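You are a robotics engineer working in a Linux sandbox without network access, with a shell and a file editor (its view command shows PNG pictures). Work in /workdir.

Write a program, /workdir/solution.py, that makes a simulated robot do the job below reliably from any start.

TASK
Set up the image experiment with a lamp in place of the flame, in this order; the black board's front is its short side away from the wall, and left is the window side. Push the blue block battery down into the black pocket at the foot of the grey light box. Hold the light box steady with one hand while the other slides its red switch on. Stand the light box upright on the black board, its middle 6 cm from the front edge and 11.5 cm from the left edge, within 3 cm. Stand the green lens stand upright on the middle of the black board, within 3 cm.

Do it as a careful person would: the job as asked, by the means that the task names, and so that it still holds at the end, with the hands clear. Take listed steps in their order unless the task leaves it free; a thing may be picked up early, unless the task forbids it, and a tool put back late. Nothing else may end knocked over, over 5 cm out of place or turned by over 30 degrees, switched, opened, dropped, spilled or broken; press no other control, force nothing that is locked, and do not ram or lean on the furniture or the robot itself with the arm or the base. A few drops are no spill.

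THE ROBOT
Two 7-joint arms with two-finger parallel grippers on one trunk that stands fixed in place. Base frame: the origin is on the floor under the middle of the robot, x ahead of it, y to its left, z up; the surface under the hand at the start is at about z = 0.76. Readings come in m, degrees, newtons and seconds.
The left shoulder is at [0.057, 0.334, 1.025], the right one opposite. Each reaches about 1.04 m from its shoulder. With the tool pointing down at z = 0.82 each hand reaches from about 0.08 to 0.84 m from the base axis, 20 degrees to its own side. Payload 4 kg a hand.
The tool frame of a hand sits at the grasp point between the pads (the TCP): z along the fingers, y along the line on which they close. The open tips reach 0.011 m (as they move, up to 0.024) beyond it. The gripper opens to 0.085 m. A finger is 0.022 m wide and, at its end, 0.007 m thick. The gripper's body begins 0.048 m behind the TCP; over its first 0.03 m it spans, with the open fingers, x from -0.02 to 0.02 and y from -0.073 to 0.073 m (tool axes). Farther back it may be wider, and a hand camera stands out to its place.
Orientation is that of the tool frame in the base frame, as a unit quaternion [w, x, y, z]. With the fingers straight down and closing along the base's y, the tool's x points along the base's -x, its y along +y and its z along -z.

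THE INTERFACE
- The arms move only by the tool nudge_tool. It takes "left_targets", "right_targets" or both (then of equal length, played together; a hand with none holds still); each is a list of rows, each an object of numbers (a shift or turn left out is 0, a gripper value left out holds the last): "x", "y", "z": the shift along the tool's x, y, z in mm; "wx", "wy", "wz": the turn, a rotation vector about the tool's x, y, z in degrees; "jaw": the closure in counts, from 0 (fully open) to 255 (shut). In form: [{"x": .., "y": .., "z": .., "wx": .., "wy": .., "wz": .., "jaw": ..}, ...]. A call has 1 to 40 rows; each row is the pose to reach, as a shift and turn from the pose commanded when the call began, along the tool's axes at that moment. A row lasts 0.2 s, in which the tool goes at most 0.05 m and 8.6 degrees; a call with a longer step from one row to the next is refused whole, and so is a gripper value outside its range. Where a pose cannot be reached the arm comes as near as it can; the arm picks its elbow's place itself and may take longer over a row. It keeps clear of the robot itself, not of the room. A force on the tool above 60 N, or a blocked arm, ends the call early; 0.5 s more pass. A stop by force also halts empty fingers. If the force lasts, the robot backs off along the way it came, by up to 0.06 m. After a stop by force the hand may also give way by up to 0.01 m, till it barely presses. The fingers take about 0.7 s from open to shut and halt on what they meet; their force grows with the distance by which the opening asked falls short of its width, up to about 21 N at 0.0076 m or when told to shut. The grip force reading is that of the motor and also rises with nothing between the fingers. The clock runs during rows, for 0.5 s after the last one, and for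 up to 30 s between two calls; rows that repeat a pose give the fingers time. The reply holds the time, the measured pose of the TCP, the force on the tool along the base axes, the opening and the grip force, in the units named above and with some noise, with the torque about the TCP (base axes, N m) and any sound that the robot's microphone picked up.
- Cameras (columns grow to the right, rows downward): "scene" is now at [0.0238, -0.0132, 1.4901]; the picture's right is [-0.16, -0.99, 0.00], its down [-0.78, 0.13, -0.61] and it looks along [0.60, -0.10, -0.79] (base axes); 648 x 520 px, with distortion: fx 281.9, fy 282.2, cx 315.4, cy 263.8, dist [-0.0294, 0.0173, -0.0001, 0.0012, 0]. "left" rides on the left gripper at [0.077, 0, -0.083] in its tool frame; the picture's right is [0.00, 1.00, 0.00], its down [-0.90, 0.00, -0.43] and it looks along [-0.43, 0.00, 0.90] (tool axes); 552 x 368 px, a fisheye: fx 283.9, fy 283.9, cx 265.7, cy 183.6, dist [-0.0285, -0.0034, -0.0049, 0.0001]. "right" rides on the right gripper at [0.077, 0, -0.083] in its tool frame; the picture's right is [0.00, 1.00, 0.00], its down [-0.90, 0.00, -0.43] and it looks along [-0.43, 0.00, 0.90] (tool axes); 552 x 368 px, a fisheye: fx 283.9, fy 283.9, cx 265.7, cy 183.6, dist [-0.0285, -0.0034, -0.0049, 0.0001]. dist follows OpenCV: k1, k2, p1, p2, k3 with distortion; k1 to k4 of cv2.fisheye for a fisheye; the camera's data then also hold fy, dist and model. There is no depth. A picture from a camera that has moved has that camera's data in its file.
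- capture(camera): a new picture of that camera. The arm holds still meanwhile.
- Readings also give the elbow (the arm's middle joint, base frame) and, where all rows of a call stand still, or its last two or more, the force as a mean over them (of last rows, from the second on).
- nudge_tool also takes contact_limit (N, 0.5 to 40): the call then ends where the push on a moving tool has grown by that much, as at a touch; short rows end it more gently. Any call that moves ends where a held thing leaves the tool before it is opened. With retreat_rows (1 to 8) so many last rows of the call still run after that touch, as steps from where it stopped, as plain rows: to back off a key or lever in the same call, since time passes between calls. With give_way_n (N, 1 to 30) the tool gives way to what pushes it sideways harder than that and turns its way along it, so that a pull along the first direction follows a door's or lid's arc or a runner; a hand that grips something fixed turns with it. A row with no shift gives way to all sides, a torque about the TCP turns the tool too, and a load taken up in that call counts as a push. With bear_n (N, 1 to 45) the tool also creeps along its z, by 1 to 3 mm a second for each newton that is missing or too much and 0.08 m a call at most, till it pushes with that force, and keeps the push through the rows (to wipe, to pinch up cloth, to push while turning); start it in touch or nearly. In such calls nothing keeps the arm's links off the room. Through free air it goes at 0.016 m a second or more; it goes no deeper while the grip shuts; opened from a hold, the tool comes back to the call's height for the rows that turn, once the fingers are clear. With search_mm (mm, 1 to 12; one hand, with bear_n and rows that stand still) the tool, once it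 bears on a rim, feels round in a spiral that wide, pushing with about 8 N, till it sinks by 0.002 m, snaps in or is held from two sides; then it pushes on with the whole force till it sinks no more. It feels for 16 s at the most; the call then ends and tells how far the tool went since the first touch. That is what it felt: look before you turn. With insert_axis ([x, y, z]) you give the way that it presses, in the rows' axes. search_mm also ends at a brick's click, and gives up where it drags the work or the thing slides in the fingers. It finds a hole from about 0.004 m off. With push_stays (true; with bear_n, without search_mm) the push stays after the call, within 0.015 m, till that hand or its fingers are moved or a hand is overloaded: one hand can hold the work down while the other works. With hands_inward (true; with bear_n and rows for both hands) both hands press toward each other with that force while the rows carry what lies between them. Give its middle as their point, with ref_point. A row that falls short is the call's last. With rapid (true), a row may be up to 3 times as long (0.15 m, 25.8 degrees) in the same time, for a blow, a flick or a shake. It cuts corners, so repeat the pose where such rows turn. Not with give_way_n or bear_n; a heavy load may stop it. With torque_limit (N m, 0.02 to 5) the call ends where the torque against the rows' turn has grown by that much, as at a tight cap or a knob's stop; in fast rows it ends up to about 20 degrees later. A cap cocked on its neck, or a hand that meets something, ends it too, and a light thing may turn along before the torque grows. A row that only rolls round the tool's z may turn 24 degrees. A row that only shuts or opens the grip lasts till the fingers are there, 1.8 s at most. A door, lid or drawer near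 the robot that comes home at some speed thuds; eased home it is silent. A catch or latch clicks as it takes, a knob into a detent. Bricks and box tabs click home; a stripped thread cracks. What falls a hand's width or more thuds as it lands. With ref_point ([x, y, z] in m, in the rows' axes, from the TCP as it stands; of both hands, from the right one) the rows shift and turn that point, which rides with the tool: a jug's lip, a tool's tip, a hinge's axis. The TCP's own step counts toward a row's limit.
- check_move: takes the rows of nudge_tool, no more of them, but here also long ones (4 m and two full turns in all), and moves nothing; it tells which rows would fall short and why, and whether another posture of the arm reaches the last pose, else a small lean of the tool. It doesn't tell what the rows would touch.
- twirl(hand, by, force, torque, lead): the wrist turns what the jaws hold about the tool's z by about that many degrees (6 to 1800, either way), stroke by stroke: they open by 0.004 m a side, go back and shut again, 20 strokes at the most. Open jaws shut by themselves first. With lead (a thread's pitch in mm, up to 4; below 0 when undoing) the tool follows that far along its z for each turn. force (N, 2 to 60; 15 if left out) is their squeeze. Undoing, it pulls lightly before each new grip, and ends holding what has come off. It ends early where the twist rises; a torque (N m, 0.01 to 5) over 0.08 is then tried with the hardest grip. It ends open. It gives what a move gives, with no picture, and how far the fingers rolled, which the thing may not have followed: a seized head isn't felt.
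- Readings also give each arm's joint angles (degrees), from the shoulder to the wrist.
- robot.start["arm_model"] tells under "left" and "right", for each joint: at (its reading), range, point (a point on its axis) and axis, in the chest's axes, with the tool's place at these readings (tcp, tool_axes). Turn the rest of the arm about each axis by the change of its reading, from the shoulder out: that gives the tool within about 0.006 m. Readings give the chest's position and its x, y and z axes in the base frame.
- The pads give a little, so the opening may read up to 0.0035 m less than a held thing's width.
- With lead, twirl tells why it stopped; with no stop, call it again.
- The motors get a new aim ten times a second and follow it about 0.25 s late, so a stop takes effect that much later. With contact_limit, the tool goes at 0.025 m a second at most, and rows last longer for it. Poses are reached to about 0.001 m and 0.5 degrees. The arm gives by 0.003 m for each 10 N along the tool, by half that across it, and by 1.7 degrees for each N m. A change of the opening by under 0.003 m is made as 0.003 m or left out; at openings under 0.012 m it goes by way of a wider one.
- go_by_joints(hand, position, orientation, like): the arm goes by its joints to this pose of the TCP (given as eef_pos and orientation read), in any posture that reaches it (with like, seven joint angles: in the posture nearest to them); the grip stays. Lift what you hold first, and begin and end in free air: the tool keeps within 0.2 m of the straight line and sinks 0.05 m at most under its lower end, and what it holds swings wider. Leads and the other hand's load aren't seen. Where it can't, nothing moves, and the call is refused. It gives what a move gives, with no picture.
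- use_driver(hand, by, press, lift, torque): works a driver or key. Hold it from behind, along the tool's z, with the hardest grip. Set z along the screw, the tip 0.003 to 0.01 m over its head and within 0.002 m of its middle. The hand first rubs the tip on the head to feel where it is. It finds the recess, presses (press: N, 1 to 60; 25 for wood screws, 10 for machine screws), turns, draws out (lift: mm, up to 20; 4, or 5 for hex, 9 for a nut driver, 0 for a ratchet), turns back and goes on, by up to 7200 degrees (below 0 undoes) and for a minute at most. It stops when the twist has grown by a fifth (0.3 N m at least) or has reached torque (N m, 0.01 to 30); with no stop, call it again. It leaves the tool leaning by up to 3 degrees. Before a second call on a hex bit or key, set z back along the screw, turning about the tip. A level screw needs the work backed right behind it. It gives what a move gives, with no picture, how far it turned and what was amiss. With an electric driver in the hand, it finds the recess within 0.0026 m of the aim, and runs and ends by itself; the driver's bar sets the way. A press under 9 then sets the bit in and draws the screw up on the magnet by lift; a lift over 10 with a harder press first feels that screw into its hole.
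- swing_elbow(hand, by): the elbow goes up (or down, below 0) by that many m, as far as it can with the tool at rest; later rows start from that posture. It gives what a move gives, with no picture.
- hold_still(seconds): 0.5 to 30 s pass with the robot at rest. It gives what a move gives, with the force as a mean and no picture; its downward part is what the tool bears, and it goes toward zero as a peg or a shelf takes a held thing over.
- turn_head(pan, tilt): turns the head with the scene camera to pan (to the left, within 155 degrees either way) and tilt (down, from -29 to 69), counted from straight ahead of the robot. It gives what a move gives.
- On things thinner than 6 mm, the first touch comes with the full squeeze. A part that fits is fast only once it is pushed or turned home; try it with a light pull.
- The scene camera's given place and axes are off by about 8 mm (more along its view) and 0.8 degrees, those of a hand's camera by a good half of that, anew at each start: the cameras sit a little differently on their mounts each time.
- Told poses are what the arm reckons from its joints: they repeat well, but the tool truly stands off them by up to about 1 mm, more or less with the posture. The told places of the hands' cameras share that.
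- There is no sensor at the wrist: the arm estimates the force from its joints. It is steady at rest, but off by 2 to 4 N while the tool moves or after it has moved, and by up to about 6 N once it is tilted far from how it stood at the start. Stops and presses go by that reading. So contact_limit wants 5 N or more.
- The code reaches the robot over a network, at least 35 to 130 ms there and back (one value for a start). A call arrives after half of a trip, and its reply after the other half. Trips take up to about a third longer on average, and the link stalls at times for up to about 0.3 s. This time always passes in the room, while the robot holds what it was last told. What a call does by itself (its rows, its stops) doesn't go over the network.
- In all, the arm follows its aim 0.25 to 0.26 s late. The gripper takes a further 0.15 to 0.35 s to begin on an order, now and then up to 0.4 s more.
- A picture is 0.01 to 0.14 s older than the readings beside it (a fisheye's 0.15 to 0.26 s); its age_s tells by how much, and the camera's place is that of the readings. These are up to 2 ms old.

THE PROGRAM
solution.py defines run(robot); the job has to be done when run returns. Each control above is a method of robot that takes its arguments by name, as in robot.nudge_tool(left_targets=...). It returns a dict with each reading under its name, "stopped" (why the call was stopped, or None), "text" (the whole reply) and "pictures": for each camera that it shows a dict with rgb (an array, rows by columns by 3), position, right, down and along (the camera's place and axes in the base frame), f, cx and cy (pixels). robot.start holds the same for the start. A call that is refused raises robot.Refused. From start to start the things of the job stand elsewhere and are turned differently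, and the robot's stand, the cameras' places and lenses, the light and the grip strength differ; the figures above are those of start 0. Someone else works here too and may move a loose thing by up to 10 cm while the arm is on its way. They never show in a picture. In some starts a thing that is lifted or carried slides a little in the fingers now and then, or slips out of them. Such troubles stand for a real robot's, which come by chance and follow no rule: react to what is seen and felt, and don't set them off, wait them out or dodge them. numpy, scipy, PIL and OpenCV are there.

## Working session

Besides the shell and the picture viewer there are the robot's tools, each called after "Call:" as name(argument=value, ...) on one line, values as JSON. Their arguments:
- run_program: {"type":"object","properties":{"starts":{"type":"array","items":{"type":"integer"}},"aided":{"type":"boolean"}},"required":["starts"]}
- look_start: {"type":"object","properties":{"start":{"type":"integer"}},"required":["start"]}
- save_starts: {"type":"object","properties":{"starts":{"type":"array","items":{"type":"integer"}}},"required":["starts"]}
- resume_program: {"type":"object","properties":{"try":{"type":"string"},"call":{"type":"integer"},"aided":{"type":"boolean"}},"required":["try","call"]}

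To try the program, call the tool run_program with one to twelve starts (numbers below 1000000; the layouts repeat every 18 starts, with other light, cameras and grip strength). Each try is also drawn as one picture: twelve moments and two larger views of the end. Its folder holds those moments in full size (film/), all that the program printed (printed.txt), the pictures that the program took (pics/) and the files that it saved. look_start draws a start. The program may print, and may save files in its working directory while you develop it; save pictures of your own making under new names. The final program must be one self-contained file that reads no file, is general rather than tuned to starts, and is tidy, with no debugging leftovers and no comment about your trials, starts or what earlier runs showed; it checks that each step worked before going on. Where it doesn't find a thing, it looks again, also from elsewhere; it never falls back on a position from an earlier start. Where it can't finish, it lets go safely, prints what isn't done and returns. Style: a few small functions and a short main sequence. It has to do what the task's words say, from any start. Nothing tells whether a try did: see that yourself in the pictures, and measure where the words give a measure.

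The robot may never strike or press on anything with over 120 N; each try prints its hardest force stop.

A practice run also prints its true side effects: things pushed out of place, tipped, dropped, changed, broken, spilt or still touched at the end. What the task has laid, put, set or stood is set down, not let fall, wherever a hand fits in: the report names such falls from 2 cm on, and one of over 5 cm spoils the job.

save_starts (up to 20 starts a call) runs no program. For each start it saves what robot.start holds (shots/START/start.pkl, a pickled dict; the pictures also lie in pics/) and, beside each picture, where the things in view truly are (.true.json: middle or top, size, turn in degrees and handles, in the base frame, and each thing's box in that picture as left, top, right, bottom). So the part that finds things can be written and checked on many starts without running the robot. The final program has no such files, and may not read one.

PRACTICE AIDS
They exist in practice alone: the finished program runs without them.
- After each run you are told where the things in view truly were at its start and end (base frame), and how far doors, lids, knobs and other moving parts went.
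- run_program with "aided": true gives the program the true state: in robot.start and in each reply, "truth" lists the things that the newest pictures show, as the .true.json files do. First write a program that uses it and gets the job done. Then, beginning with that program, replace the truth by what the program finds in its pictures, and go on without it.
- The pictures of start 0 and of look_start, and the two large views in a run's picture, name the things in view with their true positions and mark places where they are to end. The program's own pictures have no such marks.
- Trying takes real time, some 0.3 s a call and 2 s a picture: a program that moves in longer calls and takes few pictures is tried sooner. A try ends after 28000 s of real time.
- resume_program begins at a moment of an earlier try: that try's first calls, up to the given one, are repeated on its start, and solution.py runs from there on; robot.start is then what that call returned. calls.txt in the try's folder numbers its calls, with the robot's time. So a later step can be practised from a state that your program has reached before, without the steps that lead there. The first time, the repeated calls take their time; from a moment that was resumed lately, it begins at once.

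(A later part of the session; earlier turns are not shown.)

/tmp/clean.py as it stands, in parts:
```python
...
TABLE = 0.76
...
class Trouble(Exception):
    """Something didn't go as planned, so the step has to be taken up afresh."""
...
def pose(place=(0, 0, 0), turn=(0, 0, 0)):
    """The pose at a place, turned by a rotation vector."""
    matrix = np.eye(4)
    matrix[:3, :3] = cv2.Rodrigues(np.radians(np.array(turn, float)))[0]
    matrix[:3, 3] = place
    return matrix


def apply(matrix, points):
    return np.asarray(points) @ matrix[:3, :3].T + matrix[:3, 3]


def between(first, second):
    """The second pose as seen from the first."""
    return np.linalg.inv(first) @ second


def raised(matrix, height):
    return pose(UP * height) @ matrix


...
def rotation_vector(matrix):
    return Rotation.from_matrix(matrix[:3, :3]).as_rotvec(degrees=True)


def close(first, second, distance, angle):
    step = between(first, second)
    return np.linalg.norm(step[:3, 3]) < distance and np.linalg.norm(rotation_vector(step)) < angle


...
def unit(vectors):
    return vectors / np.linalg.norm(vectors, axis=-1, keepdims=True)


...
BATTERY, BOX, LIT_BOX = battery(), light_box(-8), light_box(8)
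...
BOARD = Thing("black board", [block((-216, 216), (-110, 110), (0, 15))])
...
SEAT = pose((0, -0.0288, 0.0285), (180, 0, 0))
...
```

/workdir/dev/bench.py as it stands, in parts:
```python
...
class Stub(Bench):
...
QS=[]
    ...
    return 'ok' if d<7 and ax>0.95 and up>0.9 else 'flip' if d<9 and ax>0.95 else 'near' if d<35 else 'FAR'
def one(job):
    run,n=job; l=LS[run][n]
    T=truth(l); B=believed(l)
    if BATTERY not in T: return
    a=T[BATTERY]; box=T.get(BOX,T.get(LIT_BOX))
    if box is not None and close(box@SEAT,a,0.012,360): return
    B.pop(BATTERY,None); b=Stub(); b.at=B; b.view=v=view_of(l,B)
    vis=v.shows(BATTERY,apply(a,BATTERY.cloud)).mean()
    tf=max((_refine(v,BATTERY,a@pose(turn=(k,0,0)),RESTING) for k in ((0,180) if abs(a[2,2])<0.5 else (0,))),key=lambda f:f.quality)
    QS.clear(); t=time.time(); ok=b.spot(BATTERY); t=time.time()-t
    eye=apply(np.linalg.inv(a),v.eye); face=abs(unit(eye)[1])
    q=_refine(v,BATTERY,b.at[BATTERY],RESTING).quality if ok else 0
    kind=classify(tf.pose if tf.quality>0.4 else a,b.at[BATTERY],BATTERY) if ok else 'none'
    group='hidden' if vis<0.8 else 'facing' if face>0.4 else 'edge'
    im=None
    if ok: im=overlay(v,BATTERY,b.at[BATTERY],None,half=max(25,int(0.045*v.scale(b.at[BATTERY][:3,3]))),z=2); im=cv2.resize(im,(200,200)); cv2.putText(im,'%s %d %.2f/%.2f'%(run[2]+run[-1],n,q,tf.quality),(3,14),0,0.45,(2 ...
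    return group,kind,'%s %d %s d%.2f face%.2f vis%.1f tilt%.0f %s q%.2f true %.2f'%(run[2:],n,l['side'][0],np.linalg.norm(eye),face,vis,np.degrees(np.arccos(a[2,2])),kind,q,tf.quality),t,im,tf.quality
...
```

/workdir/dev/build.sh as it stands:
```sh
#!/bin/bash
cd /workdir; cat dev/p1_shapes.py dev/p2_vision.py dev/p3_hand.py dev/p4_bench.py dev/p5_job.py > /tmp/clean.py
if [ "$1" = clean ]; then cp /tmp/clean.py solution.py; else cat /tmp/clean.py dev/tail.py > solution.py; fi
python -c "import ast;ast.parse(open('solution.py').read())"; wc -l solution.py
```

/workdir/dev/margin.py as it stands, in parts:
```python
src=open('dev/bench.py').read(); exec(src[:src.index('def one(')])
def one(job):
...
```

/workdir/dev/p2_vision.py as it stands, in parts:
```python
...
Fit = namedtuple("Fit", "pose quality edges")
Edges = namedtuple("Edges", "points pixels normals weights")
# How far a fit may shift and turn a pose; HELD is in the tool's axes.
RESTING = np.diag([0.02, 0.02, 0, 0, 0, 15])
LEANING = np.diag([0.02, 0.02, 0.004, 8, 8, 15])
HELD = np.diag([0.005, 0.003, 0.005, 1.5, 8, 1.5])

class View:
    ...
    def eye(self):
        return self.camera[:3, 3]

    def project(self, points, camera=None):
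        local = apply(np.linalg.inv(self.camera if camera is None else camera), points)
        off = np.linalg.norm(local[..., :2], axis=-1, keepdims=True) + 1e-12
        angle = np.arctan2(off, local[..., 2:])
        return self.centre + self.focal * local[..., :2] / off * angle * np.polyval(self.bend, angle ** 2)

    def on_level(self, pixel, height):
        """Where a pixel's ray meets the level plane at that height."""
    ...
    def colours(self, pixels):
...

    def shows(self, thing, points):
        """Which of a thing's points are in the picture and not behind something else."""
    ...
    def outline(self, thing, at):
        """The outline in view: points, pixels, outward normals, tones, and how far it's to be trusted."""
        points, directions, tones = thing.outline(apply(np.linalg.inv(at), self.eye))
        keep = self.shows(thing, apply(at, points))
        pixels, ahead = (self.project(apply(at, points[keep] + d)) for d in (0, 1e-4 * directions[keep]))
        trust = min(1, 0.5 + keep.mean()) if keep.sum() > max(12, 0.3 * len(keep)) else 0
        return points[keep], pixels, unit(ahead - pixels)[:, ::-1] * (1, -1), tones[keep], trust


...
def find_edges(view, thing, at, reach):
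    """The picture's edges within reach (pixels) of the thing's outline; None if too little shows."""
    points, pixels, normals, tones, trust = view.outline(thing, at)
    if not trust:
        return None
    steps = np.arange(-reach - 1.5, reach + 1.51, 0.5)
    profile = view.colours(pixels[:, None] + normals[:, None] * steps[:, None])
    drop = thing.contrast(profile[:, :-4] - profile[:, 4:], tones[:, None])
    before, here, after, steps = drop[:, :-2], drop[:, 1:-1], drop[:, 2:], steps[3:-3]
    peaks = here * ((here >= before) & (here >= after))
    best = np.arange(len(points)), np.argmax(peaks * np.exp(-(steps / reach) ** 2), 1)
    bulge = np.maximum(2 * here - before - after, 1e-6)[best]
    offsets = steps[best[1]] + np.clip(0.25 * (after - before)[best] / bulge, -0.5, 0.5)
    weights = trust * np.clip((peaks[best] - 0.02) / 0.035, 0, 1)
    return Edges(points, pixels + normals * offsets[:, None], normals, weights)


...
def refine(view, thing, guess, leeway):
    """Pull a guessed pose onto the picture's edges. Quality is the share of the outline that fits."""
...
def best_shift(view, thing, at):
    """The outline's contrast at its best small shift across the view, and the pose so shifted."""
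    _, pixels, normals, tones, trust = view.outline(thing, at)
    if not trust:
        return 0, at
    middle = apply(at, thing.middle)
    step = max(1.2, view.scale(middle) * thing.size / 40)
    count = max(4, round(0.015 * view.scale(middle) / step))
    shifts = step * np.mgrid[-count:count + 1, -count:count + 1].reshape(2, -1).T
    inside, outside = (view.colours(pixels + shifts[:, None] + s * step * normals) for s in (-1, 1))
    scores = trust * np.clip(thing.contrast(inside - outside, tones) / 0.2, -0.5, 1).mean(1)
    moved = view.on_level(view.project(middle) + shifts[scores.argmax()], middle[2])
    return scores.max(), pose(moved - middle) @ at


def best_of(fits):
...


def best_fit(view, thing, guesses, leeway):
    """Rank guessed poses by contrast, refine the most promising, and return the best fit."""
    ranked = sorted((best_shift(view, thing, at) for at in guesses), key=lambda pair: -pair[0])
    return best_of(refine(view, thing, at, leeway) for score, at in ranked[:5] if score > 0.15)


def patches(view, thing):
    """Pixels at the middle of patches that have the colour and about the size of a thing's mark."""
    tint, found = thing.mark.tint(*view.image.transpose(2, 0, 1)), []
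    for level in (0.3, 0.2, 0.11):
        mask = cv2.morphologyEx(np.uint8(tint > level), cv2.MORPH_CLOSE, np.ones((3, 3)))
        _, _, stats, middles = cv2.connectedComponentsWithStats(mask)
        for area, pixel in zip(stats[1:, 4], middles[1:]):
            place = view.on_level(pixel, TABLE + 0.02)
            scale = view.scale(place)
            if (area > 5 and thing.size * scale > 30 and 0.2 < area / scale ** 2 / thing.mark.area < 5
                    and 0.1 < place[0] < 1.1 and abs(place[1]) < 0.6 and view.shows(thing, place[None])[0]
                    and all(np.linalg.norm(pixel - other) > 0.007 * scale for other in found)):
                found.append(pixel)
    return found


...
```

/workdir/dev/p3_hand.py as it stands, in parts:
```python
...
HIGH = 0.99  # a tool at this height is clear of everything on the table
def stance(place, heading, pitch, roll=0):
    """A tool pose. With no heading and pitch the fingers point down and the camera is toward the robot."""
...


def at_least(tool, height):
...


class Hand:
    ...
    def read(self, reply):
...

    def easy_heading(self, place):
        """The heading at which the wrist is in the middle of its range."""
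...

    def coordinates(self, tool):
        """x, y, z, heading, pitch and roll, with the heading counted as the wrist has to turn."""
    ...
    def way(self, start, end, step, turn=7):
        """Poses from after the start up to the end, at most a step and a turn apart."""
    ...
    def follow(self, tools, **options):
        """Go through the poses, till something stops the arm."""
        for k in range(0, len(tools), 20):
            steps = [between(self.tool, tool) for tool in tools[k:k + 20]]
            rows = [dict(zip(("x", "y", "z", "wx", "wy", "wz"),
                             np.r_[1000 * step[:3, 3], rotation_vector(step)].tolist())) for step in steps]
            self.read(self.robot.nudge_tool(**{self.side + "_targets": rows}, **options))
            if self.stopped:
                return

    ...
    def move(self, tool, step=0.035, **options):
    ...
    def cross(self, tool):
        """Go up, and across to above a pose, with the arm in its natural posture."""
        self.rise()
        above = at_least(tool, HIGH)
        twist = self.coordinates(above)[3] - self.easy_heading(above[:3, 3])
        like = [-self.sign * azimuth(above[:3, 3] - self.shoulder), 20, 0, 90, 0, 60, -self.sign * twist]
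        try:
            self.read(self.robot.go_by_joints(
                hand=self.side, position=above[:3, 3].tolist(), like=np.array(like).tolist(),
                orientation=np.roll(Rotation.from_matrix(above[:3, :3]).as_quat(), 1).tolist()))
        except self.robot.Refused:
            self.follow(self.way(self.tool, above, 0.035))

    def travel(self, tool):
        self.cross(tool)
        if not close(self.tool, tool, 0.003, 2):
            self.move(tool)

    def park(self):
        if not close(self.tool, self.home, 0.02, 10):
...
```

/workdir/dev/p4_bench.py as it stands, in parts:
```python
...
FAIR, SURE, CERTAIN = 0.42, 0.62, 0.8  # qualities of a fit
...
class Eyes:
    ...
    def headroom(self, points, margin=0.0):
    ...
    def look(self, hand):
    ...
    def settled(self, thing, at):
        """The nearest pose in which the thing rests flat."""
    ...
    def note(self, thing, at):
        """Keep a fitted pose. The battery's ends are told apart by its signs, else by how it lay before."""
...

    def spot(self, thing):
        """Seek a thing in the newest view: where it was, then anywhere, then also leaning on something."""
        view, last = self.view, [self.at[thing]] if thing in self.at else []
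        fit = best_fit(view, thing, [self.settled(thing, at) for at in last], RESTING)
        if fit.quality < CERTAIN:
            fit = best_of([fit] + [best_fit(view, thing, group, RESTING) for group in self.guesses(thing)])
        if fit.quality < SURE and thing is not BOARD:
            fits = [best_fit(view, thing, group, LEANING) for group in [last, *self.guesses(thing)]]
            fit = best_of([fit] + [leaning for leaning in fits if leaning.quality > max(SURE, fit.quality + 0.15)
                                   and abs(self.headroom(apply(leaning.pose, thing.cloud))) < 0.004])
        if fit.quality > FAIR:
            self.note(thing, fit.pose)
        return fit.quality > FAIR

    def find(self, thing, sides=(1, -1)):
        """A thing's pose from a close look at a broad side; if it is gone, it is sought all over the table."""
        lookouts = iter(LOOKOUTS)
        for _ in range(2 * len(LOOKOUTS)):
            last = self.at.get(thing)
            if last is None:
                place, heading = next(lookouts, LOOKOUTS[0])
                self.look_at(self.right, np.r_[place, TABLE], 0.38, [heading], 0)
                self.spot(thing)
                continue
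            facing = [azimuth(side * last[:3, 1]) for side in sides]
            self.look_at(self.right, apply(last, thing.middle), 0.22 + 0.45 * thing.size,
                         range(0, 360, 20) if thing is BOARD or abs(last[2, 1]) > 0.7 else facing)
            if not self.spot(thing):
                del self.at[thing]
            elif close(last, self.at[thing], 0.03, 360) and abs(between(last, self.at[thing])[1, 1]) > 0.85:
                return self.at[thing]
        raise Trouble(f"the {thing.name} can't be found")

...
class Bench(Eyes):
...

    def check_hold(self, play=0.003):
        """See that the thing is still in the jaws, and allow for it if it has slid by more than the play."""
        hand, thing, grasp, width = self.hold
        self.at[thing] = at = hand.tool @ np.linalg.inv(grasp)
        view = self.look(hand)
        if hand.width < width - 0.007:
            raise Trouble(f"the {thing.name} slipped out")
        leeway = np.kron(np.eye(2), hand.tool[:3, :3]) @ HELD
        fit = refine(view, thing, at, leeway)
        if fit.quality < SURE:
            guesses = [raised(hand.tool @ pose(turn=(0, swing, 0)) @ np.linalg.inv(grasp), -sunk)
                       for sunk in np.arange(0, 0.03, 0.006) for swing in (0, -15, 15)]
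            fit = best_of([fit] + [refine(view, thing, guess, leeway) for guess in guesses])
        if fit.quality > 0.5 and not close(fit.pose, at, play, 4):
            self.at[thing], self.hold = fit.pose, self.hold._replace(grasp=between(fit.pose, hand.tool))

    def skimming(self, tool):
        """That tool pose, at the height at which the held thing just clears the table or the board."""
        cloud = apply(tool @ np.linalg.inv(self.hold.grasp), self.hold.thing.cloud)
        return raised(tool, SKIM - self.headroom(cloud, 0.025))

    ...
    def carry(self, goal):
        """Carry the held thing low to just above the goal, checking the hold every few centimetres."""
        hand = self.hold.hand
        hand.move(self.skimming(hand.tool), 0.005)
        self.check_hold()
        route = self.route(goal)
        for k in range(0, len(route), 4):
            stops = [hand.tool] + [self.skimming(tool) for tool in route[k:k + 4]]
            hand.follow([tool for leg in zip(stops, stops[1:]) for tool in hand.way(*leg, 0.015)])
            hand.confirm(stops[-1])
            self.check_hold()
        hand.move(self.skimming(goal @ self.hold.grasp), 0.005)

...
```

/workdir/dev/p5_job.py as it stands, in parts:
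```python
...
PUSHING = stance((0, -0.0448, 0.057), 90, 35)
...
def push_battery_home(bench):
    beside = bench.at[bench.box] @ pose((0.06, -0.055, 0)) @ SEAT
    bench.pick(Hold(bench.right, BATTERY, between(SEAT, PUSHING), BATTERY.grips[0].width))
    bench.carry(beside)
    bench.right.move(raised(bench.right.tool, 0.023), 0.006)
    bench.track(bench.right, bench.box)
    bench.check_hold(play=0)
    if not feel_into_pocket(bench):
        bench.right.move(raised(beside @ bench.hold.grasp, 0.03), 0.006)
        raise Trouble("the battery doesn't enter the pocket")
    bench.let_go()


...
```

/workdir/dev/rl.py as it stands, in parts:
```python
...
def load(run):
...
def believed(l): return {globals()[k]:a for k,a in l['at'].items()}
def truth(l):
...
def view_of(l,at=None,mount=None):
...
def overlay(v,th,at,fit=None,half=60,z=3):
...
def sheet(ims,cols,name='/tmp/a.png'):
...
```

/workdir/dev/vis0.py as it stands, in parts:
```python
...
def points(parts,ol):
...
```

View /tmp/a.png

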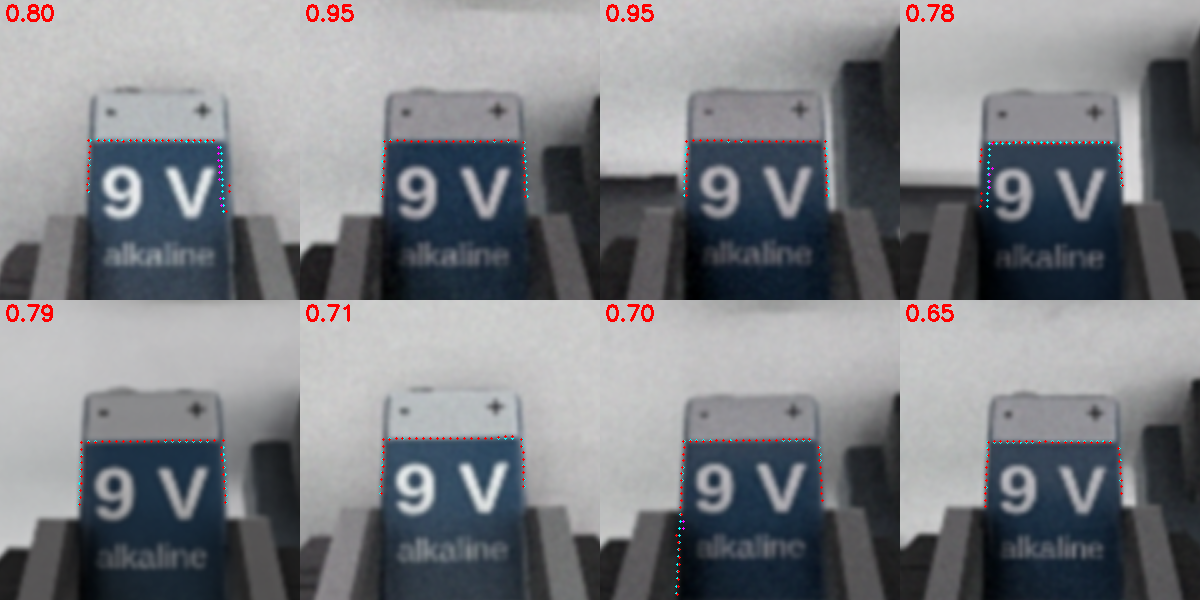

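```bash
cd /workdir; cat > dev/sub.py <<'E'
def sub(p,pairs):
    s=open(p).read()
    for a,b in pairs:
        if isinstance(a,tuple): a=s[s.index(a[0]):s.index(a[1],s.index(a[0]))]
        assert a in s,(p,a)
        s=s.replace(a,b)
    open(p,'w').write(s)
E
python - <<'E'
exec(open('dev/sub.py').read())
sub('dev/p2_vision.py',[
('Edges = namedtuple("Edges", "points pixels normals weights")','Edges = namedtuple("Edges", "points pixels normals weights share")'),
("# How far a fit may shift and turn a pose; HELD is in the tool's axes.","# How far a fit may shift and turn a pose; SLID and SWUNG are in the tool's axes."),
("HELD = np.diag([0.005, 0.003, 0.005, 1.5, 8, 1.5])","SLID = np.diag([0.003, 0.002, 0.003, 0, 0, 0])\nSWUNG = np.diag([0.005, 0.003, 0.005, 1.5, 8, 1.5])"),
("tones, and how far it's to be trusted.","tones, and its share of the whole."),
('''        trust = min(1, 0.5 + keep.mean()) if keep.sum() > max(12, 0.3 * len(keep)) else 0
        return points[keep], pixels, unit(ahead - pixels)[:, ::-1] * (1, -1), tones[keep], trust''','''        share = keep.mean() if keep.sum() > max(12, 0.3 * len(keep)) else 0
        return points[keep], pixels, unit(ahead - pixels)[:, ::-1] * (1, -1), tones[keep], share'''),
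('''    points, pixels, normals, tones, trust = view.outline(thing, at)
    if not trust:''','''    points, pixels, normals, tones, share = view.outline(thing, at)
    if not share:'''),
("    best = np.arange(len(points)), np.argmax(peaks * np.exp(-(steps / reach) ** 2), 1)","    best = np.arange(len(points)), np.argmax(np.tanh(peaks / 0.2) * np.exp(-(steps / reach) ** 2), 1)"),
('''    weights = trust * np.clip((peaks[best] - 0.02) / 0.035, 0, 1)
    return Edges(points, pixels + normals * offsets[:, None], normals, weights)''','''    pixels = pixels + normals * offsets[:, None]
    too_pale = (tones[:, 0] < 0) * np.clip((view.colours(pixels - 2 * normals)[:, 0] - 0.6) / 0.15, 0, 1)
    return Edges(points, pixels, normals, (1 - too_pale) * np.clip((peaks[best] - 0.02) / 0.035, 0, 1), share)'''),
('''    _, pixels, normals, tones, trust = view.outline(thing, at)
    if not trust:''','''    _, pixels, normals, tones, share = view.outline(thing, at)
    if not share:'''),
("scores = trust * np.clip","scores = np.sqrt(share) * np.clip"),
(("def best_fit(","def patches("),'''def best_fit(view, thing, guesses, leeway):
    """The best fit among the most promising guesses; one that is largely hidden counts for less."""
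    ranked = sorted((best_shift(view, thing, at) for at in guesses), key=lambda pair: -pair[0])
    fits = [refine(view, thing, at, leeway) for score, at in ranked[:5] if score > 0.15]
    return best_of(fit._replace(quality=fit.quality * min(1, 0.2 + fit.edges.share)) for fit in fits if fit.edges)


'''),
('''            place = view.on_level(pixel, TABLE + 0.02)
            scale = view.scale(place)
''','''            place, nearest = (view.on_level(pixel, TABLE + 0.02 + z) for z in (0, thing.mark.place[2]))
            scale = view.scale(place)
'''),
("view.shows(thing, place[None])[0]","view.shows(thing, nearest[None])[0]"),
])
sub('dev/p3_hand.py',[
("            if self.stopped:\n                return","            if self.stopped or not close(self.tool, tools[:k + 20][-1], 0.01, 1.5):\n                return"),
("        above = at_least(tool, HIGH)\n        twist = self.coordinates(above)[3] - self.easy_heading(above[:3, 3])\n",
'''        *place, heading, pitch, roll = self.coordinates(at_least(tool, HIGH))
        above = min((stance(place, heading, p, roll) for p in (np.clip(pitch, -40, 40), pitch)), key=self.strain)
        twist = heading - self.easy_heading(above[:3, 3])
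'''),
('''    def travel(self, tool):
        self.cross(tool)
        if not close(self.tool, tool, 0.003, 2):
            self.move(tool)
''','''    def travel(self, tool):
        """Go to a pose in free air, or as near to it as the arm comes."""
        self.cross(tool)
        if not close(self.tool, tool, 0.003, 2):
            self.follow(self.way(self.tool, tool, 0.035))
'''),
])
sub('dev/p4_bench.py',[
(("    def check_hold(","    def skimming("),'''    def check_hold(self):
        """See that the thing is still in the jaws, and allow for it if it has clearly slid or swung."""
        hand, thing, grasp, width = self.hold
        self.at[thing] = at = hand.tool @ np.linalg.inv(grasp)
        view = self.look(hand)
        if hand.width < width - 0.007:
            raise Trouble(f"the {thing.name} slipped out")
        axes = np.kron(np.eye(2), hand.tool[:3, :3])
        fit = refine(view, thing, at, axes @ SLID)
        for leeway, swings in ((SLID, [0]), (SWUNG, [0, -15, 15])):
            if fit.quality < SURE:
                guesses = [raised(hand.tool @ pose(turn=(0, swing, 0)) @ np.linalg.inv(grasp), -sunk)
                           for sunk in np.arange(0, 0.03, 0.005) for swing in swings]
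                other = best_of(refine(view, thing, guess, axes @ leeway) for guess in guesses)
                fit = other if other.quality > fit.quality + 0.15 else fit
        if fit.quality > 0.5 and not close(fit.pose, at, 0.004, 5):
            self.at[thing], self.hold = fit.pose, self.hold._replace(grasp=between(fit.pose, hand.tool))

'''),
(("    def spot(","    def find("),'''    def spot(self, thing):
        """Seek a thing in the newest view: where it was, then anywhere, then also leaning on something."""
        view, last = self.view, [self.at[thing]] if thing in self.at else []
        fit = best_fit(view, thing, [self.settled(thing, at) for at in last], RESTING)
        if fit.quality < CERTAIN:
            fits = [best_fit(view, thing, group, RESTING) for group in self.guesses(thing)]
            fit = best_of([fit] + [other for other in fits if other.quality > fit.quality + 0.05])
        if fit.quality < SURE and thing is not BOARD:
            fits = [best_fit(view, thing, group, LEANING) for group in [last, *self.guesses(thing)]]
            fit = best_of([fit] + [other for other in fits if other.quality > max(SURE, fit.quality + 0.15)
                                   and abs(self.headroom(apply(other.pose, thing.cloud))) < 0.004])
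        if fit.quality > FAIR:
            self.note(thing, fit.pose)
        return fit.quality > FAIR

'''),
])
sub('dev/p5_job.py',[("check_hold(play=0)","check_hold()")])
E
dev/build.sh
cat > dev/benchall.py <<'E'
src=open('dev/bench.py').read(); exec(src[:src.index('def one(')])
def one(job):
    run,n,name=job; l=LS[run][n]
    T=truth(l); B=believed(l); th=globals()[name]
    if th is BOX and (LIT_BOX in B or LIT_BOX in T): th=LIT_BOX
    a=T.get(th)
    box=T.get(BOX,T.get(LIT_BOX))
    if th is BATTERY and (BATTERY not in B): return
    if th is BATTERY and a is not None and box is not None and close(box@SEAT,a,0.012,360): return
    B.pop(th,None); b=Stub(); b.at=B; b.view=v=view_of(l,B)
    vis=v.shows(th,apply(a,th.cloud)).mean() if a is not None else 0
    QS.clear(); t=time.time(); ok=b.spot(th); t=time.time()-t
    q=best_fit(v,th,[b.at[th]],RESTING).quality if ok else 0
    if not ok: kind='none'
    elif a is None: kind='FAR'
    else:
        d=np.linalg.norm(apply(a,th.middle)-apply(b.at[th],th.middle)); R=between(a,b.at[th])
        kind='FAR' if d>0.035 else 'ok' if d<0.008 and abs(R[1,1])>0.95 and (th is BATTERY or R[2,2]>0.9) and (R[1,1]>0 or not th.name.endswith('box')) else 'near'
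    d=np.linalg.norm(apply(a,th.middle)-v.eye) if a is not None else 9
    group='hidden' if vis<0.8 else 'far' if d>0.4 else 'close'
    im=None
    p=b.at[th] if ok else a
    if p is not None:
        half=max(25,int(0.7*th.size*v.scale(p[:3,3]))); im=cv2.resize(overlay(v,th,p,None,half=half,z=100/half),(200,200)); cv2.putText(im,'%s %d %s %.2f'%(run[2]+run[-1],n,kind,q),(3,14),0,0.45,(255,0,0),1)
    return name,group,kind,'%s %d %s %s d%.2f vis%.1f q%.2f'%(run[1:],n,name,kind,d,vis,q),t,im,q
step=int(sys.argv[1]); names=sys.argv[2].split(',')
LS={run:load(run) for run in sys.argv[3:]}
jobs=[(run,n,name) for run,L in LS.items() for n,l in L.items() if 'file' in l and not l['hold'] and np.abs(l['mount']-np.eye(4)).max()>0 and n%step==0 for name in names]
with Pool(2) as P: R=[r for r in P.map(one,jobs,1) if r]
for name in names:
    S=[r for r in R if r[0]==name]
    print(name,sorted(collections.Counter(r[1]+' '+r[2] for r in S).items()),'t %.1f'%np.mean([r[4] for r in S]),'q',np.percentile([r[6] for r in S if r[1]=='close' and r[2]=='ok'],[0,10,50]).round(2))
bad=[r for r in R if r[2]=='FAR' or (r[1]=='close' and r[2]!='ok')]
ims=[r[5] for r in bad if r[5] is not None][:30]
if ims: sheet(ims,6)
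print(len(bad),'bad')
E
time python dev/benchall.py 1 BOX 013_start5 013_start3 013_start4
```

```text
1169 solution.py
BOX [('close FAR', 1), ('close none', 9), ('close ok', 93), ('far ok', 15), ('hidden none', 73), ('hidden ok', 3)] t 3.0 q [0.46 0.52 0.77]
10 bad
real	4m58.168s
user	9m48.301s
sys	0m0.664s
```

View /tmp/a.png

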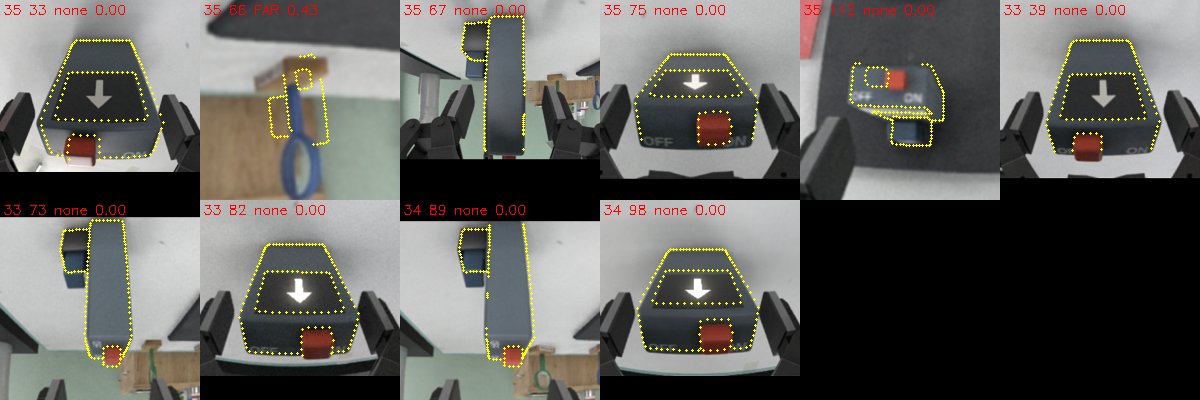

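```bash
cd /workdir; python dev/regress.py 012_start0 012_start1 013_start2 013_start3 013_start4 013_start5; cat > /tmp/t.py <<'E'
exec(open('dev/rl.py').read())
R=[]
for run in '012_start0 012_start1 013_start2 013_start3 013_start4 013_start5'.split():
    for n,l in load(run).items():
        if 'file' not in l or l['hold']: continue
        T=truth(l)
        if LIT_BOX not in T or T[LIT_BOX][2,3]<0.77: continue
        B=believed(l); B.pop(LIT_BOX,None); v=view_of(l,B); a=T[LIT_BOX]
        c=v.project(apply(a,BOX.middle))
        if np.linalg.norm(c-v.centre)>90: continue
        f=refine(v,LIT_BOX,a,RESTING)
        if f.edges is None: continue
        half=int(0.09*v.scale(apply(a,BOX.middle))); R.append((f.quality,cv2.resize(overlay(v,LIT_BOX,f.pose,f,half=half,z=150/half),(300,300))))
R.sort(key=lambda r:r[0]); print(np.round([r[0] for r in R],2)); sheet([r[1] for r in R[:8]],4)
E
python /tmp/t.py
```

```text
black board far                    75 q [0.57 0.62 0.8 ] mm [2.1 3.3 5.2] deg [0.3 0.7 0.8]
blue lens stand far                44 q [0.7  0.85 0.88] mm [ 2.4  3.4 19.3] deg [0.4 0.7 1.4]
blue lens stand near               54 q [0.62 0.67 0.77] mm [1.6 2.9 4.1] deg [0.3 0.7 1. ]
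green lens stand far               134 q [0.65 0.75 0.83] mm [ 2.4  5.1 13.6] deg [0.6 1.  1.9]
green lens stand near              44 q [0.61 0.71 0.8 ] mm [1.7 3.2 4.9] deg [0.4 0.7 0.9]
green lens stand onboard far       29 q [0.63 0.66 0.74] mm [2.4 3.5 5.7] deg [0.7 1.3 2.6]
green lens stand onboard near      16 q [0.67 0.7  0.76] mm [1.8 2.7 2.8] deg [0.2 0.5 0.7]
light box far                      25 q [0.66 0.75 0.87] mm [2.6 3.9 4.4] deg [0.4 0.7 0.8]
light box lit far                  7 q [0.77 0.84 0.89] mm [2.5 3.3 3.3] deg [0.1 0.4 0.5]
light box lit near                 18 q [0.64 0.71 0.82] mm [1.  2.2 2.6] deg [0.4 0.8 0.9]
light box lit onboard far          31 q [0.42 0.45 0.6 ] mm [2.3 2.9 3.1] deg [0.7 1.4 2.1]
light box lit onboard near         56 q [0.23 0.5  0.69] mm [1.8 3.1 3.6] deg [0.2 0.5 1.9]
light box near                     102 q [0.48 0.7  0.79] mm [1.8 2.8 3.7] deg [0.3 0.7 1.3]
light box onboard near             1 q [0.26 0.26 0.26] mm [1.9 1.9 1.9] deg [1.3 1.3 1.3]
[0.5  0.55 0.56 0.56 0.56 0.58 0.58 0.59 0.6  0.61 0.61 0.61 0.61 0.62
 0.62 0.62 0.62 0.62 0.62 0.62 0.63 0.63 0.63 0.64 0.65 0.65 0.65 0.65
 0.66 0.66 0.66 0.67 0.67 0.67 0.68 0.68 0.68 0.68 0.68 0.68 0.69 0.69
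 0.7  0.7 ]
```

View /tmp/a.png

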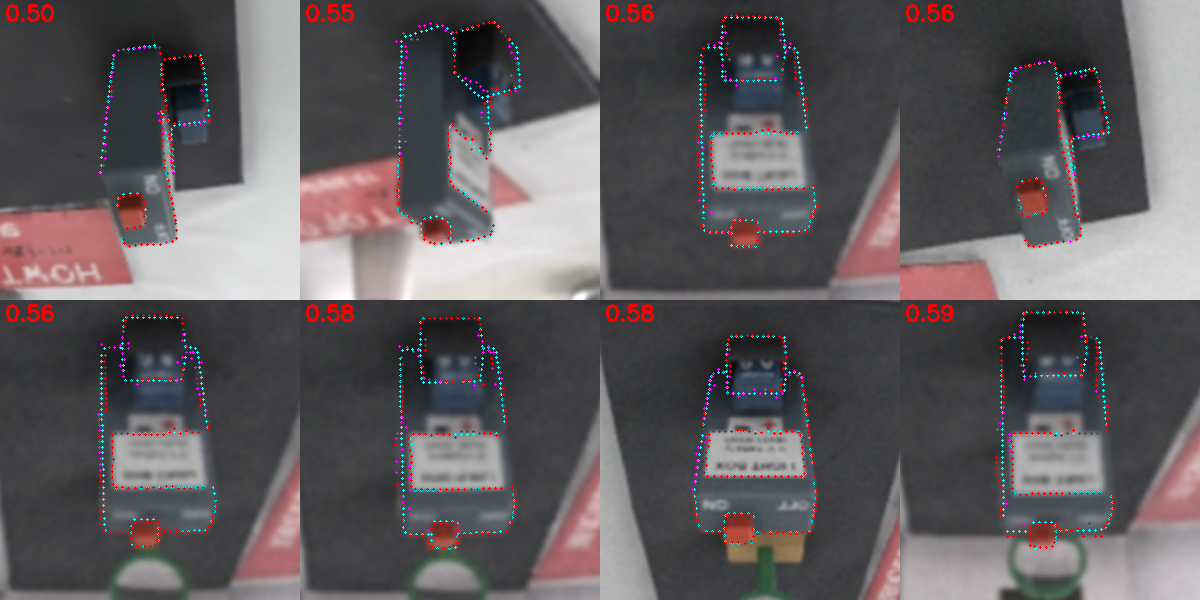

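```bash
cd /workdir; time python dev/benchall.py 2 BATTERY,LENS 013_start5 013_start2 013_start4 012_start1
```

```text
BATTERY [('close near', 1), ('close ok', 43), ('hidden near', 1), ('hidden none', 9)] t 1.8 q [0.61 0.65 0.86]
LENS [('close ok', 30), ('far none', 1), ('far ok', 22), ('hidden FAR', 1), ('hidden none', 67), ('hidden ok', 8)] t 0.6 q [0.55 0.7  0.79]
2 bad
real	1m30.430s
user	2m56.629s
sys	0m0.492s
```

View /tmp/a.png

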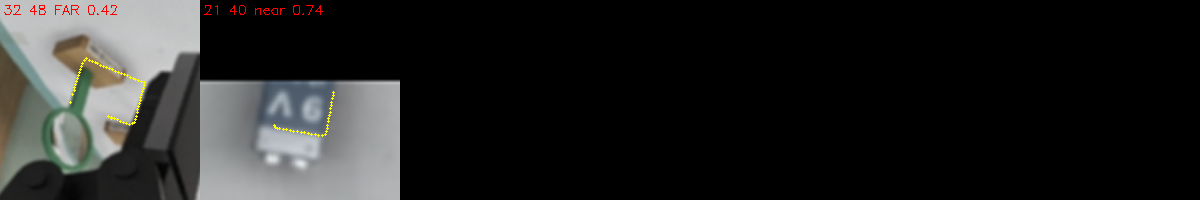

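Call:
run_program(starts=[6,7,8,9,10,11], aided=true)

```text
start 6: the program ran to its end; ended at 681 s after 373 calls; force stops 0; side effects: none; picture: runs/014_start6/film.png
truly, at the start (base frame, m): block battery middle [0.497, -0.068, 0.784], turned 23.0 degrees; light box middle [0.554, 0.135, 0.818], turned 114.0 degrees; light box switch middle [0.542, 0.121, 0.882], slid to 0.0 (shut 0.0, open 0.016); base board middle [0.813, -0.094, 0.768], turned -92.0 degrees; medium-focus convex lens stand middle [0.561, -0.274, 0.82], turned 170.0 degrees
truly, at the end (base frame, m): block battery middle [0.636, -0.095, 0.804], turned -91.0 degrees; light box battery well top [0.635, -0.094, 0.78], turned -91.0 degrees; light box middle [0.651, -0.094, 0.833], turned -91.0 degrees; light box switch middle [0.667, -0.102, 0.897], slid to 0.016 (shut 0.0, open 0.016); base board middle [0.813, -0.094, 0.768], turned -92.0 degrees; medium-focus convex lens stand middle [0.813, -0.093, 0.835], turned 88.0 degrees; lighter trigger middle [0.538, 0.516, 0.77], slid to -0.0 (shut 0.0, open 0.008); gas lighter middle [0.543, 0.501, 0.77], turned -90.0 degrees; candle snuffer middle [0.629, 0.514, 0.774], turned -86.0 degrees; candle middle [0.68, 0.34, 0.804], turned -70.0 degrees
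truly, parts that move: light box switch slides from 0 (shut) to 16 (open) mm: 0 at the start, 0 to 16 on the way, 16 at the end; lighter trigger slides from 0 (shut) to 8 (open) mm: -0 at the start, -0 to -0 on the way, -0 at the end; lens slit turns from 55 (shut) to 0 (open) degrees: 55 at the start, 55 to 55 on the way, 55 at the end
The experiment is set up.

start 7: the program ran to its end; ended at 829 s after 472 calls; force stops 0; side effects: none; picture: runs/014_start7/film.png
truly, at the start (base frame, m): block battery middle [0.251, -0.012, 0.784], turned 71.0 degrees; light box middle [0.491, 0.134, 0.818], turned 138.0 degrees; light box switch middle [0.486, 0.117, 0.882], slid to 0.0 (shut 0.0, open 0.016); base board middle [0.763, -0.094, 0.768], turned -92.0 degrees; medium-focus convex lens stand middle [0.52, -0.32, 0.82], turned 126.0 degrees; candle middle [0.63, 0.34, 0.804], turned -70.0 degrees
truly, at the end (base frame, m): block battery middle [0.582, -0.096, 0.804], turned -91.0 degrees; light box battery well top [0.584, -0.095, 0.78], turned -91.0 degrees; light box middle [0.599, -0.096, 0.833], turned -91.0 degrees; light box switch middle [0.615, -0.104, 0.897], slid to 0.016 (shut 0.0, open 0.016); base board middle [0.763, -0.094, 0.768], turned -92.0 degrees; medium-focus convex lens stand middle [0.764, -0.094, 0.835], turned 88.0 degrees; lighter trigger middle [0.488, 0.516, 0.77], slid to -0.0 (shut 0.0, open 0.008); gas lighter middle [0.493, 0.501, 0.77], turned -90.0 degrees; candle snuffer middle [0.579, 0.514, 0.774], turned -86.0 degrees; candle middle [0.63, 0.34, 0.804], turned -70.0 degrees; concave lens stand middle [0.67, -0.3, 0.82], turned -90.0 degrees
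truly, parts that move: light box switch slides from 0 (shut) to 16 (open) mm: 0 at the start, 0 to 16 on the way, 16 at the end; lighter trigger slides from 0 (shut) to 8 (open) mm: -0 at the start, -0 to -0 on the way, -0 at the end; lens slit turns from 55 (shut) to 0 (open) degrees: 55 at the start, 55 to 55 on the way, 55 at the end
Taking it up again: the battery isn't as it was last seen.
Taking it up again: the battery isn't seen in the pocket.
The experiment is set up.

start 8: the program ran to its end; ended at 1298 s after 771 calls; force stops 0; side effects: none; picture: runs/014_start8/film.png
truly, at the start (base frame, m): block battery middle [0.461, -0.014, 0.784], turned 148.0 degrees; light box battery well top [0.563, 0.162, 0.764], turned 24.0 degrees; light box middle [0.557, 0.176, 0.818], turned 24.0 degrees; light box switch middle [0.543, 0.188, 0.882], slid to 0.0 (shut 0.0, open 0.016); base board middle [0.813, -0.044, 0.768], turned -92.0 degrees; medium-focus convex lens stand middle [0.576, -0.24, 0.82], turned 95.0 degrees
truly, at the end (base frame, m): block battery middle [0.634, -0.042, 0.825], turned -92.0 degrees; light box battery well top [0.634, -0.042, 0.78], turned -92.0 degrees; light box middle [0.649, -0.043, 0.833], turned -92.0 degrees; light box switch middle [0.665, -0.051, 0.897], slid to 0.016 (shut 0.0, open 0.016); base board middle [0.813, -0.044, 0.768], turned -92.0 degrees; medium-focus convex lens stand middle [0.814, -0.043, 0.835], turned 88.0 degrees; lighter trigger middle [0.538, 0.566, 0.77], slid to -0.0 (shut 0.0, open 0.008); gas lighter middle [0.543, 0.551, 0.77], turned -90.0 degrees; candle middle [0.68, 0.39, 0.804], turned -70.0 degrees
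truly, parts that move: light box switch slides from 0 (shut) to 16 (open) mm: 0 at the start, 0 to 16 on the way, 16 at the end; lighter trigger slides from 0 (shut) to 8 (open) mm: -0 at the start, -0 to -0 on the way, -0 at the end; lens slit turns from 55 (shut) to 0 (open) degrees: 55 at the start, 55 to 55 on the way, 55 at the end
Taking it up again: the battery isn't as it was last seen.
Taking it up again: the battery doesn't enter the pocket.
Taking it up again: the battery doesn't enter the pocket.
Taking it up again: the battery doesn't enter the pocket.
Taking it up again: the battery slipped out.
The battery is in and the switch is on, but the lamp isn't seen to glow.
The experiment is set up.

start 9: the program ran to its end; ended at 802 s after 392 calls; force stops 0; side effects: none; picture: runs/014_start9/film.png
truly, at the start (base frame, m): block battery middle [0.524, 0.097, 0.784], turned 34.0 degrees; light box battery well top [0.614, 0.138, 0.764], turned -156.0 degrees; light box middle [0.62, 0.124, 0.818], turned -156.0 degrees; light box switch middle [0.634, 0.112, 0.882], slid to 0.0 (shut 0.0, open 0.016); base board middle [0.863, -0.044, 0.768], turned -92.0 degrees; medium-focus convex lens stand middle [0.603, -0.233, 0.82], turned 69.0 degrees
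truly, at the end (base frame, m): block battery middle [0.686, -0.041, 0.804], turned -92.0 degrees; light box battery well top [0.685, -0.042, 0.78], turned -91.0 degrees; light box middle [0.7, -0.042, 0.833], turned -91.0 degrees; light box switch middle [0.717, -0.051, 0.897], slid to 0.016 (shut 0.0, open 0.016); base board middle [0.863, -0.044, 0.768], turned -92.0 degrees; medium-focus convex lens stand middle [0.866, -0.043, 0.835], turned 89.0 degrees; lighter trigger middle [0.588, 0.566, 0.77], slid to -0.0 (shut 0.0, open 0.008); gas lighter middle [0.593, 0.552, 0.77], turned -90.0 degrees
truly, parts that move: light box switch slides from 0 (shut) to 16 (open) mm: 0 at the start, 0 to 16 on the way, 16 at the end; lighter trigger slides from 0 (shut) to 8 (open) mm: -0 at the start, -0 to -0 on the way, -0 at the end; lens slit turns from 55 (shut) to 0 (open) degrees: 55 at the start, 55 to 55 on the way, 55 at the end
The experiment is set up.

start 10: the program ran to its end; ended at 902 s after 539 calls; force stops 0; side effects: none; picture: runs/014_start10/film.png
truly, at the start (base frame, m): block battery middle [0.407, 0.109, 0.784], turned -42.0 degrees; light box battery well top [0.544, 0.149, 0.764], turned -83.0 degrees; light box middle [0.559, 0.151, 0.818], turned -83.0 degrees; light box switch middle [0.574, 0.161, 0.882], slid to 0.0 (shut 0.0, open 0.016); base board middle [0.813, -0.094, 0.768], turned -92.0 degrees; medium-focus convex lens stand middle [0.564, -0.29, 0.82], turned -179.0 degrees
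truly, at the end (base frame, m): block battery middle [0.635, -0.092, 0.804], turned -92.0 degrees; light box battery well top [0.636, -0.094, 0.78], turned -92.0 degrees; light box middle [0.651, -0.094, 0.833], turned -92.0 degrees; light box switch middle [0.667, -0.103, 0.897], slid to 0.016 (shut 0.0, open 0.016); base board middle [0.813, -0.094, 0.768], turned -92.0 degrees; medium-focus convex lens stand middle [0.813, -0.093, 0.835], turned -91.0 degrees; lighter trigger middle [0.538, 0.516, 0.77], slid to -0.0 (shut 0.0, open 0.008); gas lighter middle [0.543, 0.501, 0.77], turned -90.0 degrees; candle snuffer middle [0.629, 0.514, 0.774], turned -86.0 degrees; candle middle [0.68, 0.34, 0.804], turned -70.0 degrees
truly, parts that move: light box switch slides from 0 (shut) to 16 (open) mm: 0 at the start, 0 to 16 on the way, 16 at the end; lighter trigger slides from 0 (shut) to 8 (open) mm: -0 at the start, -0 to -0 on the way, -0 at the end; lens slit turns from 55 (shut) to 0 (open) degrees: 55 at the start, 55 to 55 on the way, 55 at the end
Taking it up again: the battery isn't as it was last seen.
Taking it up again: the battery doesn't enter the pocket.
The experiment is set up.

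start 11: the program ran to its end; ended at 2596 s after 1565 calls; force stops 0; side effects: none; picture: runs/014_start11/film.png
truly, at the start (base frame, m): block battery middle [0.527, 0.086, 0.784], turned 24.0 degrees; light box battery well top [0.578, 0.139, 0.764], turned -87.0 degrees; light box middle [0.593, 0.14, 0.818], turned -87.0 degrees; light box switch middle [0.609, 0.149, 0.882], slid to 0.0 (shut 0.0, open 0.016); base board middle [0.799, -0.029, 0.768], turned 87.0 degrees; medium-focus convex lens stand middle [0.604, -0.229, 0.82], turned -65.0 degrees
truly, at the end (base frame, m): block battery middle [0.621, -0.023, 0.804], turned -94.0 degrees; light box battery well top [0.621, -0.024, 0.78], turned -93.0 degrees; light box middle [0.636, -0.025, 0.833], turned -93.0 degrees; light box switch middle [0.652, -0.034, 0.897], slid to 0.016 (shut 0.0, open 0.016); base board middle [0.799, -0.029, 0.768], turned 87.0 degrees; medium-focus convex lens stand middle [0.798, -0.027, 0.835], turned -92.0 degrees; lighter trigger middle [0.588, 0.566, 0.77], slid to -0.0 (shut 0.0, open 0.008); gas lighter middle [0.593, 0.551, 0.77], turned -90.0 degrees
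truly, parts that move: light box switch slides from 0 (shut) to 16 (open) mm: 0 at the start, 0 to 16 on the way, 16 at the end; lighter trigger slides from 0 (shut) to 8 (open) mm: -0 at the start, -0 to -0 on the way, -0 at the end; lens slit turns from 55 (shut) to 0 (open) degrees: 55 at the start, 55 to 55 on the way, 55 at the end
Taking it up again: the light box can't be found.
Taking it up again: the battery slipped out.
Taking it up again: the battery isn't as it was last seen.
Taking it up again: the right hand didn't arrive (stopped in row 9 (right hand): the held thing left the tool; the commanded pose is now the measured one).
Taking it up again: the battery doesn't enter the pocket.
Taking it up again: the battery doesn't enter the pocket.
Taking it up again: the battery doesn't enter the pocket.
Taking it up again: the right hand didn't arrive (stopped in row 6 (right hand): the held thing left the tool; the commanded pose is now the measured one).
Taking it up again: the battery doesn't enter the pocket.
Taking it up again: the battery doesn't enter the pocket.
Taking it up again: the battery slipped out.
Taking it up again: the light box isn't as it was last seen.
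The experiment is set up.
```

```bash
cd /workdir; cat > dev/probe.py <<'E'
exec(open('dev/rl.py').read())
import re
for run in sys.argv[1:]:
    L=load(run); lines=open(glob.glob(f'runs/{run}*')[0]+'/trace.txt').read().split('\n')
    for k,ln in enumerate(lines):
        if 'CHECK feel_into' not in ln and 'TROUBLE in feel_into' not in ln: continue
        j=max(i for i in range(k) if ' hold ' in lines[i]); n=int(re.search(r'pic (\d+)',lines[j]).group(1))
        l=L[n]; tool=l['tools'][1][0]; B=believed(l); T=truth(l); box=T[BOX]
        t=[t for t in l['truth'] if t['name']=='block battery'][0]
        bel=np.array(re.search(r'at \[([^]]*)\]',lines[j]).group(1).split(),float)
        nom=tool@np.linalg.inv(between(SEAT,PUSHING))
        zs=[float(re.search(r'nu r \[([^]]*)\]',lines[i]).group(1).split()[2]) for i in range(j+1,k) if 'stopped in' in lines[i]]
        print(run[1:],'pic',n,'box err',((B[BOX]-box)[:3,3]*1000).round(1),'%.1f'%rotation_vector(between(box,B[BOX]))[2],'bat',re.search(r'q[0-9.]+',lines[j]).group(0),'err',re.search(r'ERR.*',lines[j]).group(0)[4:],'nom-true',((nom[:3,3]-t['centre'])*1000).round(),'tilt',t['tilt'],ln[-5:],'\n      z',np.round(np.array(zs)-800).astype(int))
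E
python dev/probe.py 014_start6 014_start7 014_start8 014_start9 014_start10 014_start11
```

```text
14_start6 pic 49 box err [-0.5  0.9  0. ] 0.3 bat q0.76 err [-6  1  2] y0 t1 nom-true [-1. -0. -0.] tilt 179  True 
      z [40 40 40 40 40 40 40 17]
14_start7 pic 49 box err [ 1.4 -0.7  0. ] 0.2 bat q0.84 err [-2 -2  0] y0 t17 nom-true [-19.  -1.   4.] tilt 163  True 
      z [42 40 32 38 26]
14_start7 pic 69 box err [ 0.5 -0.6  0. ] -0.1 bat q0.97 err [-4 -2  3] y0 t1 nom-true [-1. -1.  2.] tilt 179  True 
      z [41 41 41 41 41 41 41 41 41]
14_start8 pic 54 box err [-0.4  1.2  0. ] -0.3 bat q0.76 err [ 8  0 -4] y0 t-0 nom-true [-0.  0. -1.] tilt 180 False 
      z [42 42 42 42 42 42 42 42 42 42 39 39 42 42 42 42 42 42]
14_start8 pic 71 box err [-0.3  1.3  0. ] -0.1 bat q0.79 err [ 7  0 -4] y0 t-0 nom-true [-3.  0.  0.] tilt 180 False 
      z [43 43 40 40 43 42 42 45 46 45 46 42 46 43 45 42 46 45]
14_start8 pic 89 box err [0.3 1.5 0. ] -0.1 bat q0.66 err [10 -1 -6] y-0 t-0 nom-true [-1. -0.  0.] tilt 180 False 
      z [43 43 43 42 42 42 42 42 42 42 42 41 42 42 41 41 43 46 43 45 43 46 46 46]
14_start8 pic 106 box err [-0.7  1.2  0. ] -0.4 bat q0.79 err [-2  1  1] y1 t4 nom-true [-1.  0. 12.] tilt 176 q0.00 
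      z [54 58 56]
14_start9 pic 56 box err [0.7 1.6 0. ] -0.3 bat q0.77 err [0 1 0] y-0 t1 nom-true [-0.  1.  1.] tilt 179  True 
      z [18]
14_start10 pic 55 box err [-1.3  0.7  0. ] 0.1 bat q0.83 err [ 5 -1 -3] y0 t1 nom-true [-1. -0. -0.] tilt 179 False 
      z [42 42 39 39 39 39 39 39 42 39 39 42 39 39 42 39 39 42 39 39 42 39 39 39
 39 39 39]
14_start10 pic 72 box err [-0.3  1.4  0. ] -0.3 bat q0.83 err [ 4  0 -3] y0 t1 nom-true [-1.  0.  2.] tilt 179  True 
      z [41 41 41 41 41 41 41 41 41 44]
14_start11 pic 72 box err [-1.9  0.5  0. ] -0.0 bat q0.72 err [ 9 -1 -6] y-1 t-0 nom-true [-1. -0. -1.] tilt 180 q0.00 
      z [42 42 42 42 42 42 42 42 42 42 42 42 43 37]
14_start11 pic 114 box err [-1.2  0.8  0. ] -0.4 bat q0.71 err [ 9  0 -6] y-0 t1 nom-true [-0. -0. -1.] tilt 179 q0.00 
      z [52]
14_start11 pic 134 box err [-1.1  0.8  0. ] -0.2 bat q0.81 err [ 7  0 -3] y-0 t1 nom-true [-13.   0.  -2.] tilt 179 False 
      z [40 40 40 40 40 40 40 40 40 40 37 37 40 37 37 40 36 36 40 40]
14_start11 pic 151 box err [-1.7  0.7  0. ] -0.3 bat q0.72 err [-2  0  0] y0 t5 nom-true [-0.  0. 12.] tilt 175 False 
      z [51 51 51 53 51 54 54 52 51 55 51 55 53 55 53 54 54]
14_start11 pic 170 box err [-2.1  1.   0. ] 0.4 bat q0.72 err [ 9 -1 -6] y0 t-0 nom-true [-1.  0. -0.] tilt 180 False 
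      z [43 43 43 43 43 43 43 43 43 43 43 43 43 43 43 43 43]
14_start11 pic 207 box err [-2.2  1.3  0. ] 0.1 bat q0.68 err [10  0 -5] y-1 t-0 nom-true [ 0.  1. -0.] tilt 180 False 
      z [43 43 43 42 43 43 43 43 43 43 43 43 43 43 43 43 43]
14_start11 pic 224 box err [-1.7  1.3  0. ] -0.1 bat q0.75 err [ 8  0 -5] y0 t-0 nom-true [-2.  1.  0.] tilt 180 False 
      z [42 43 43 43 43 43 43 43 43 42 43 42 43 43 43 43 43]
14_start11 pic 273 box err [-1.8  1.6  0. ] -0.3 bat q0.69 err [0 0 0] y1 t-0 nom-true [-0.  0.  1.] tilt 180  True 
      z [40 40]
```

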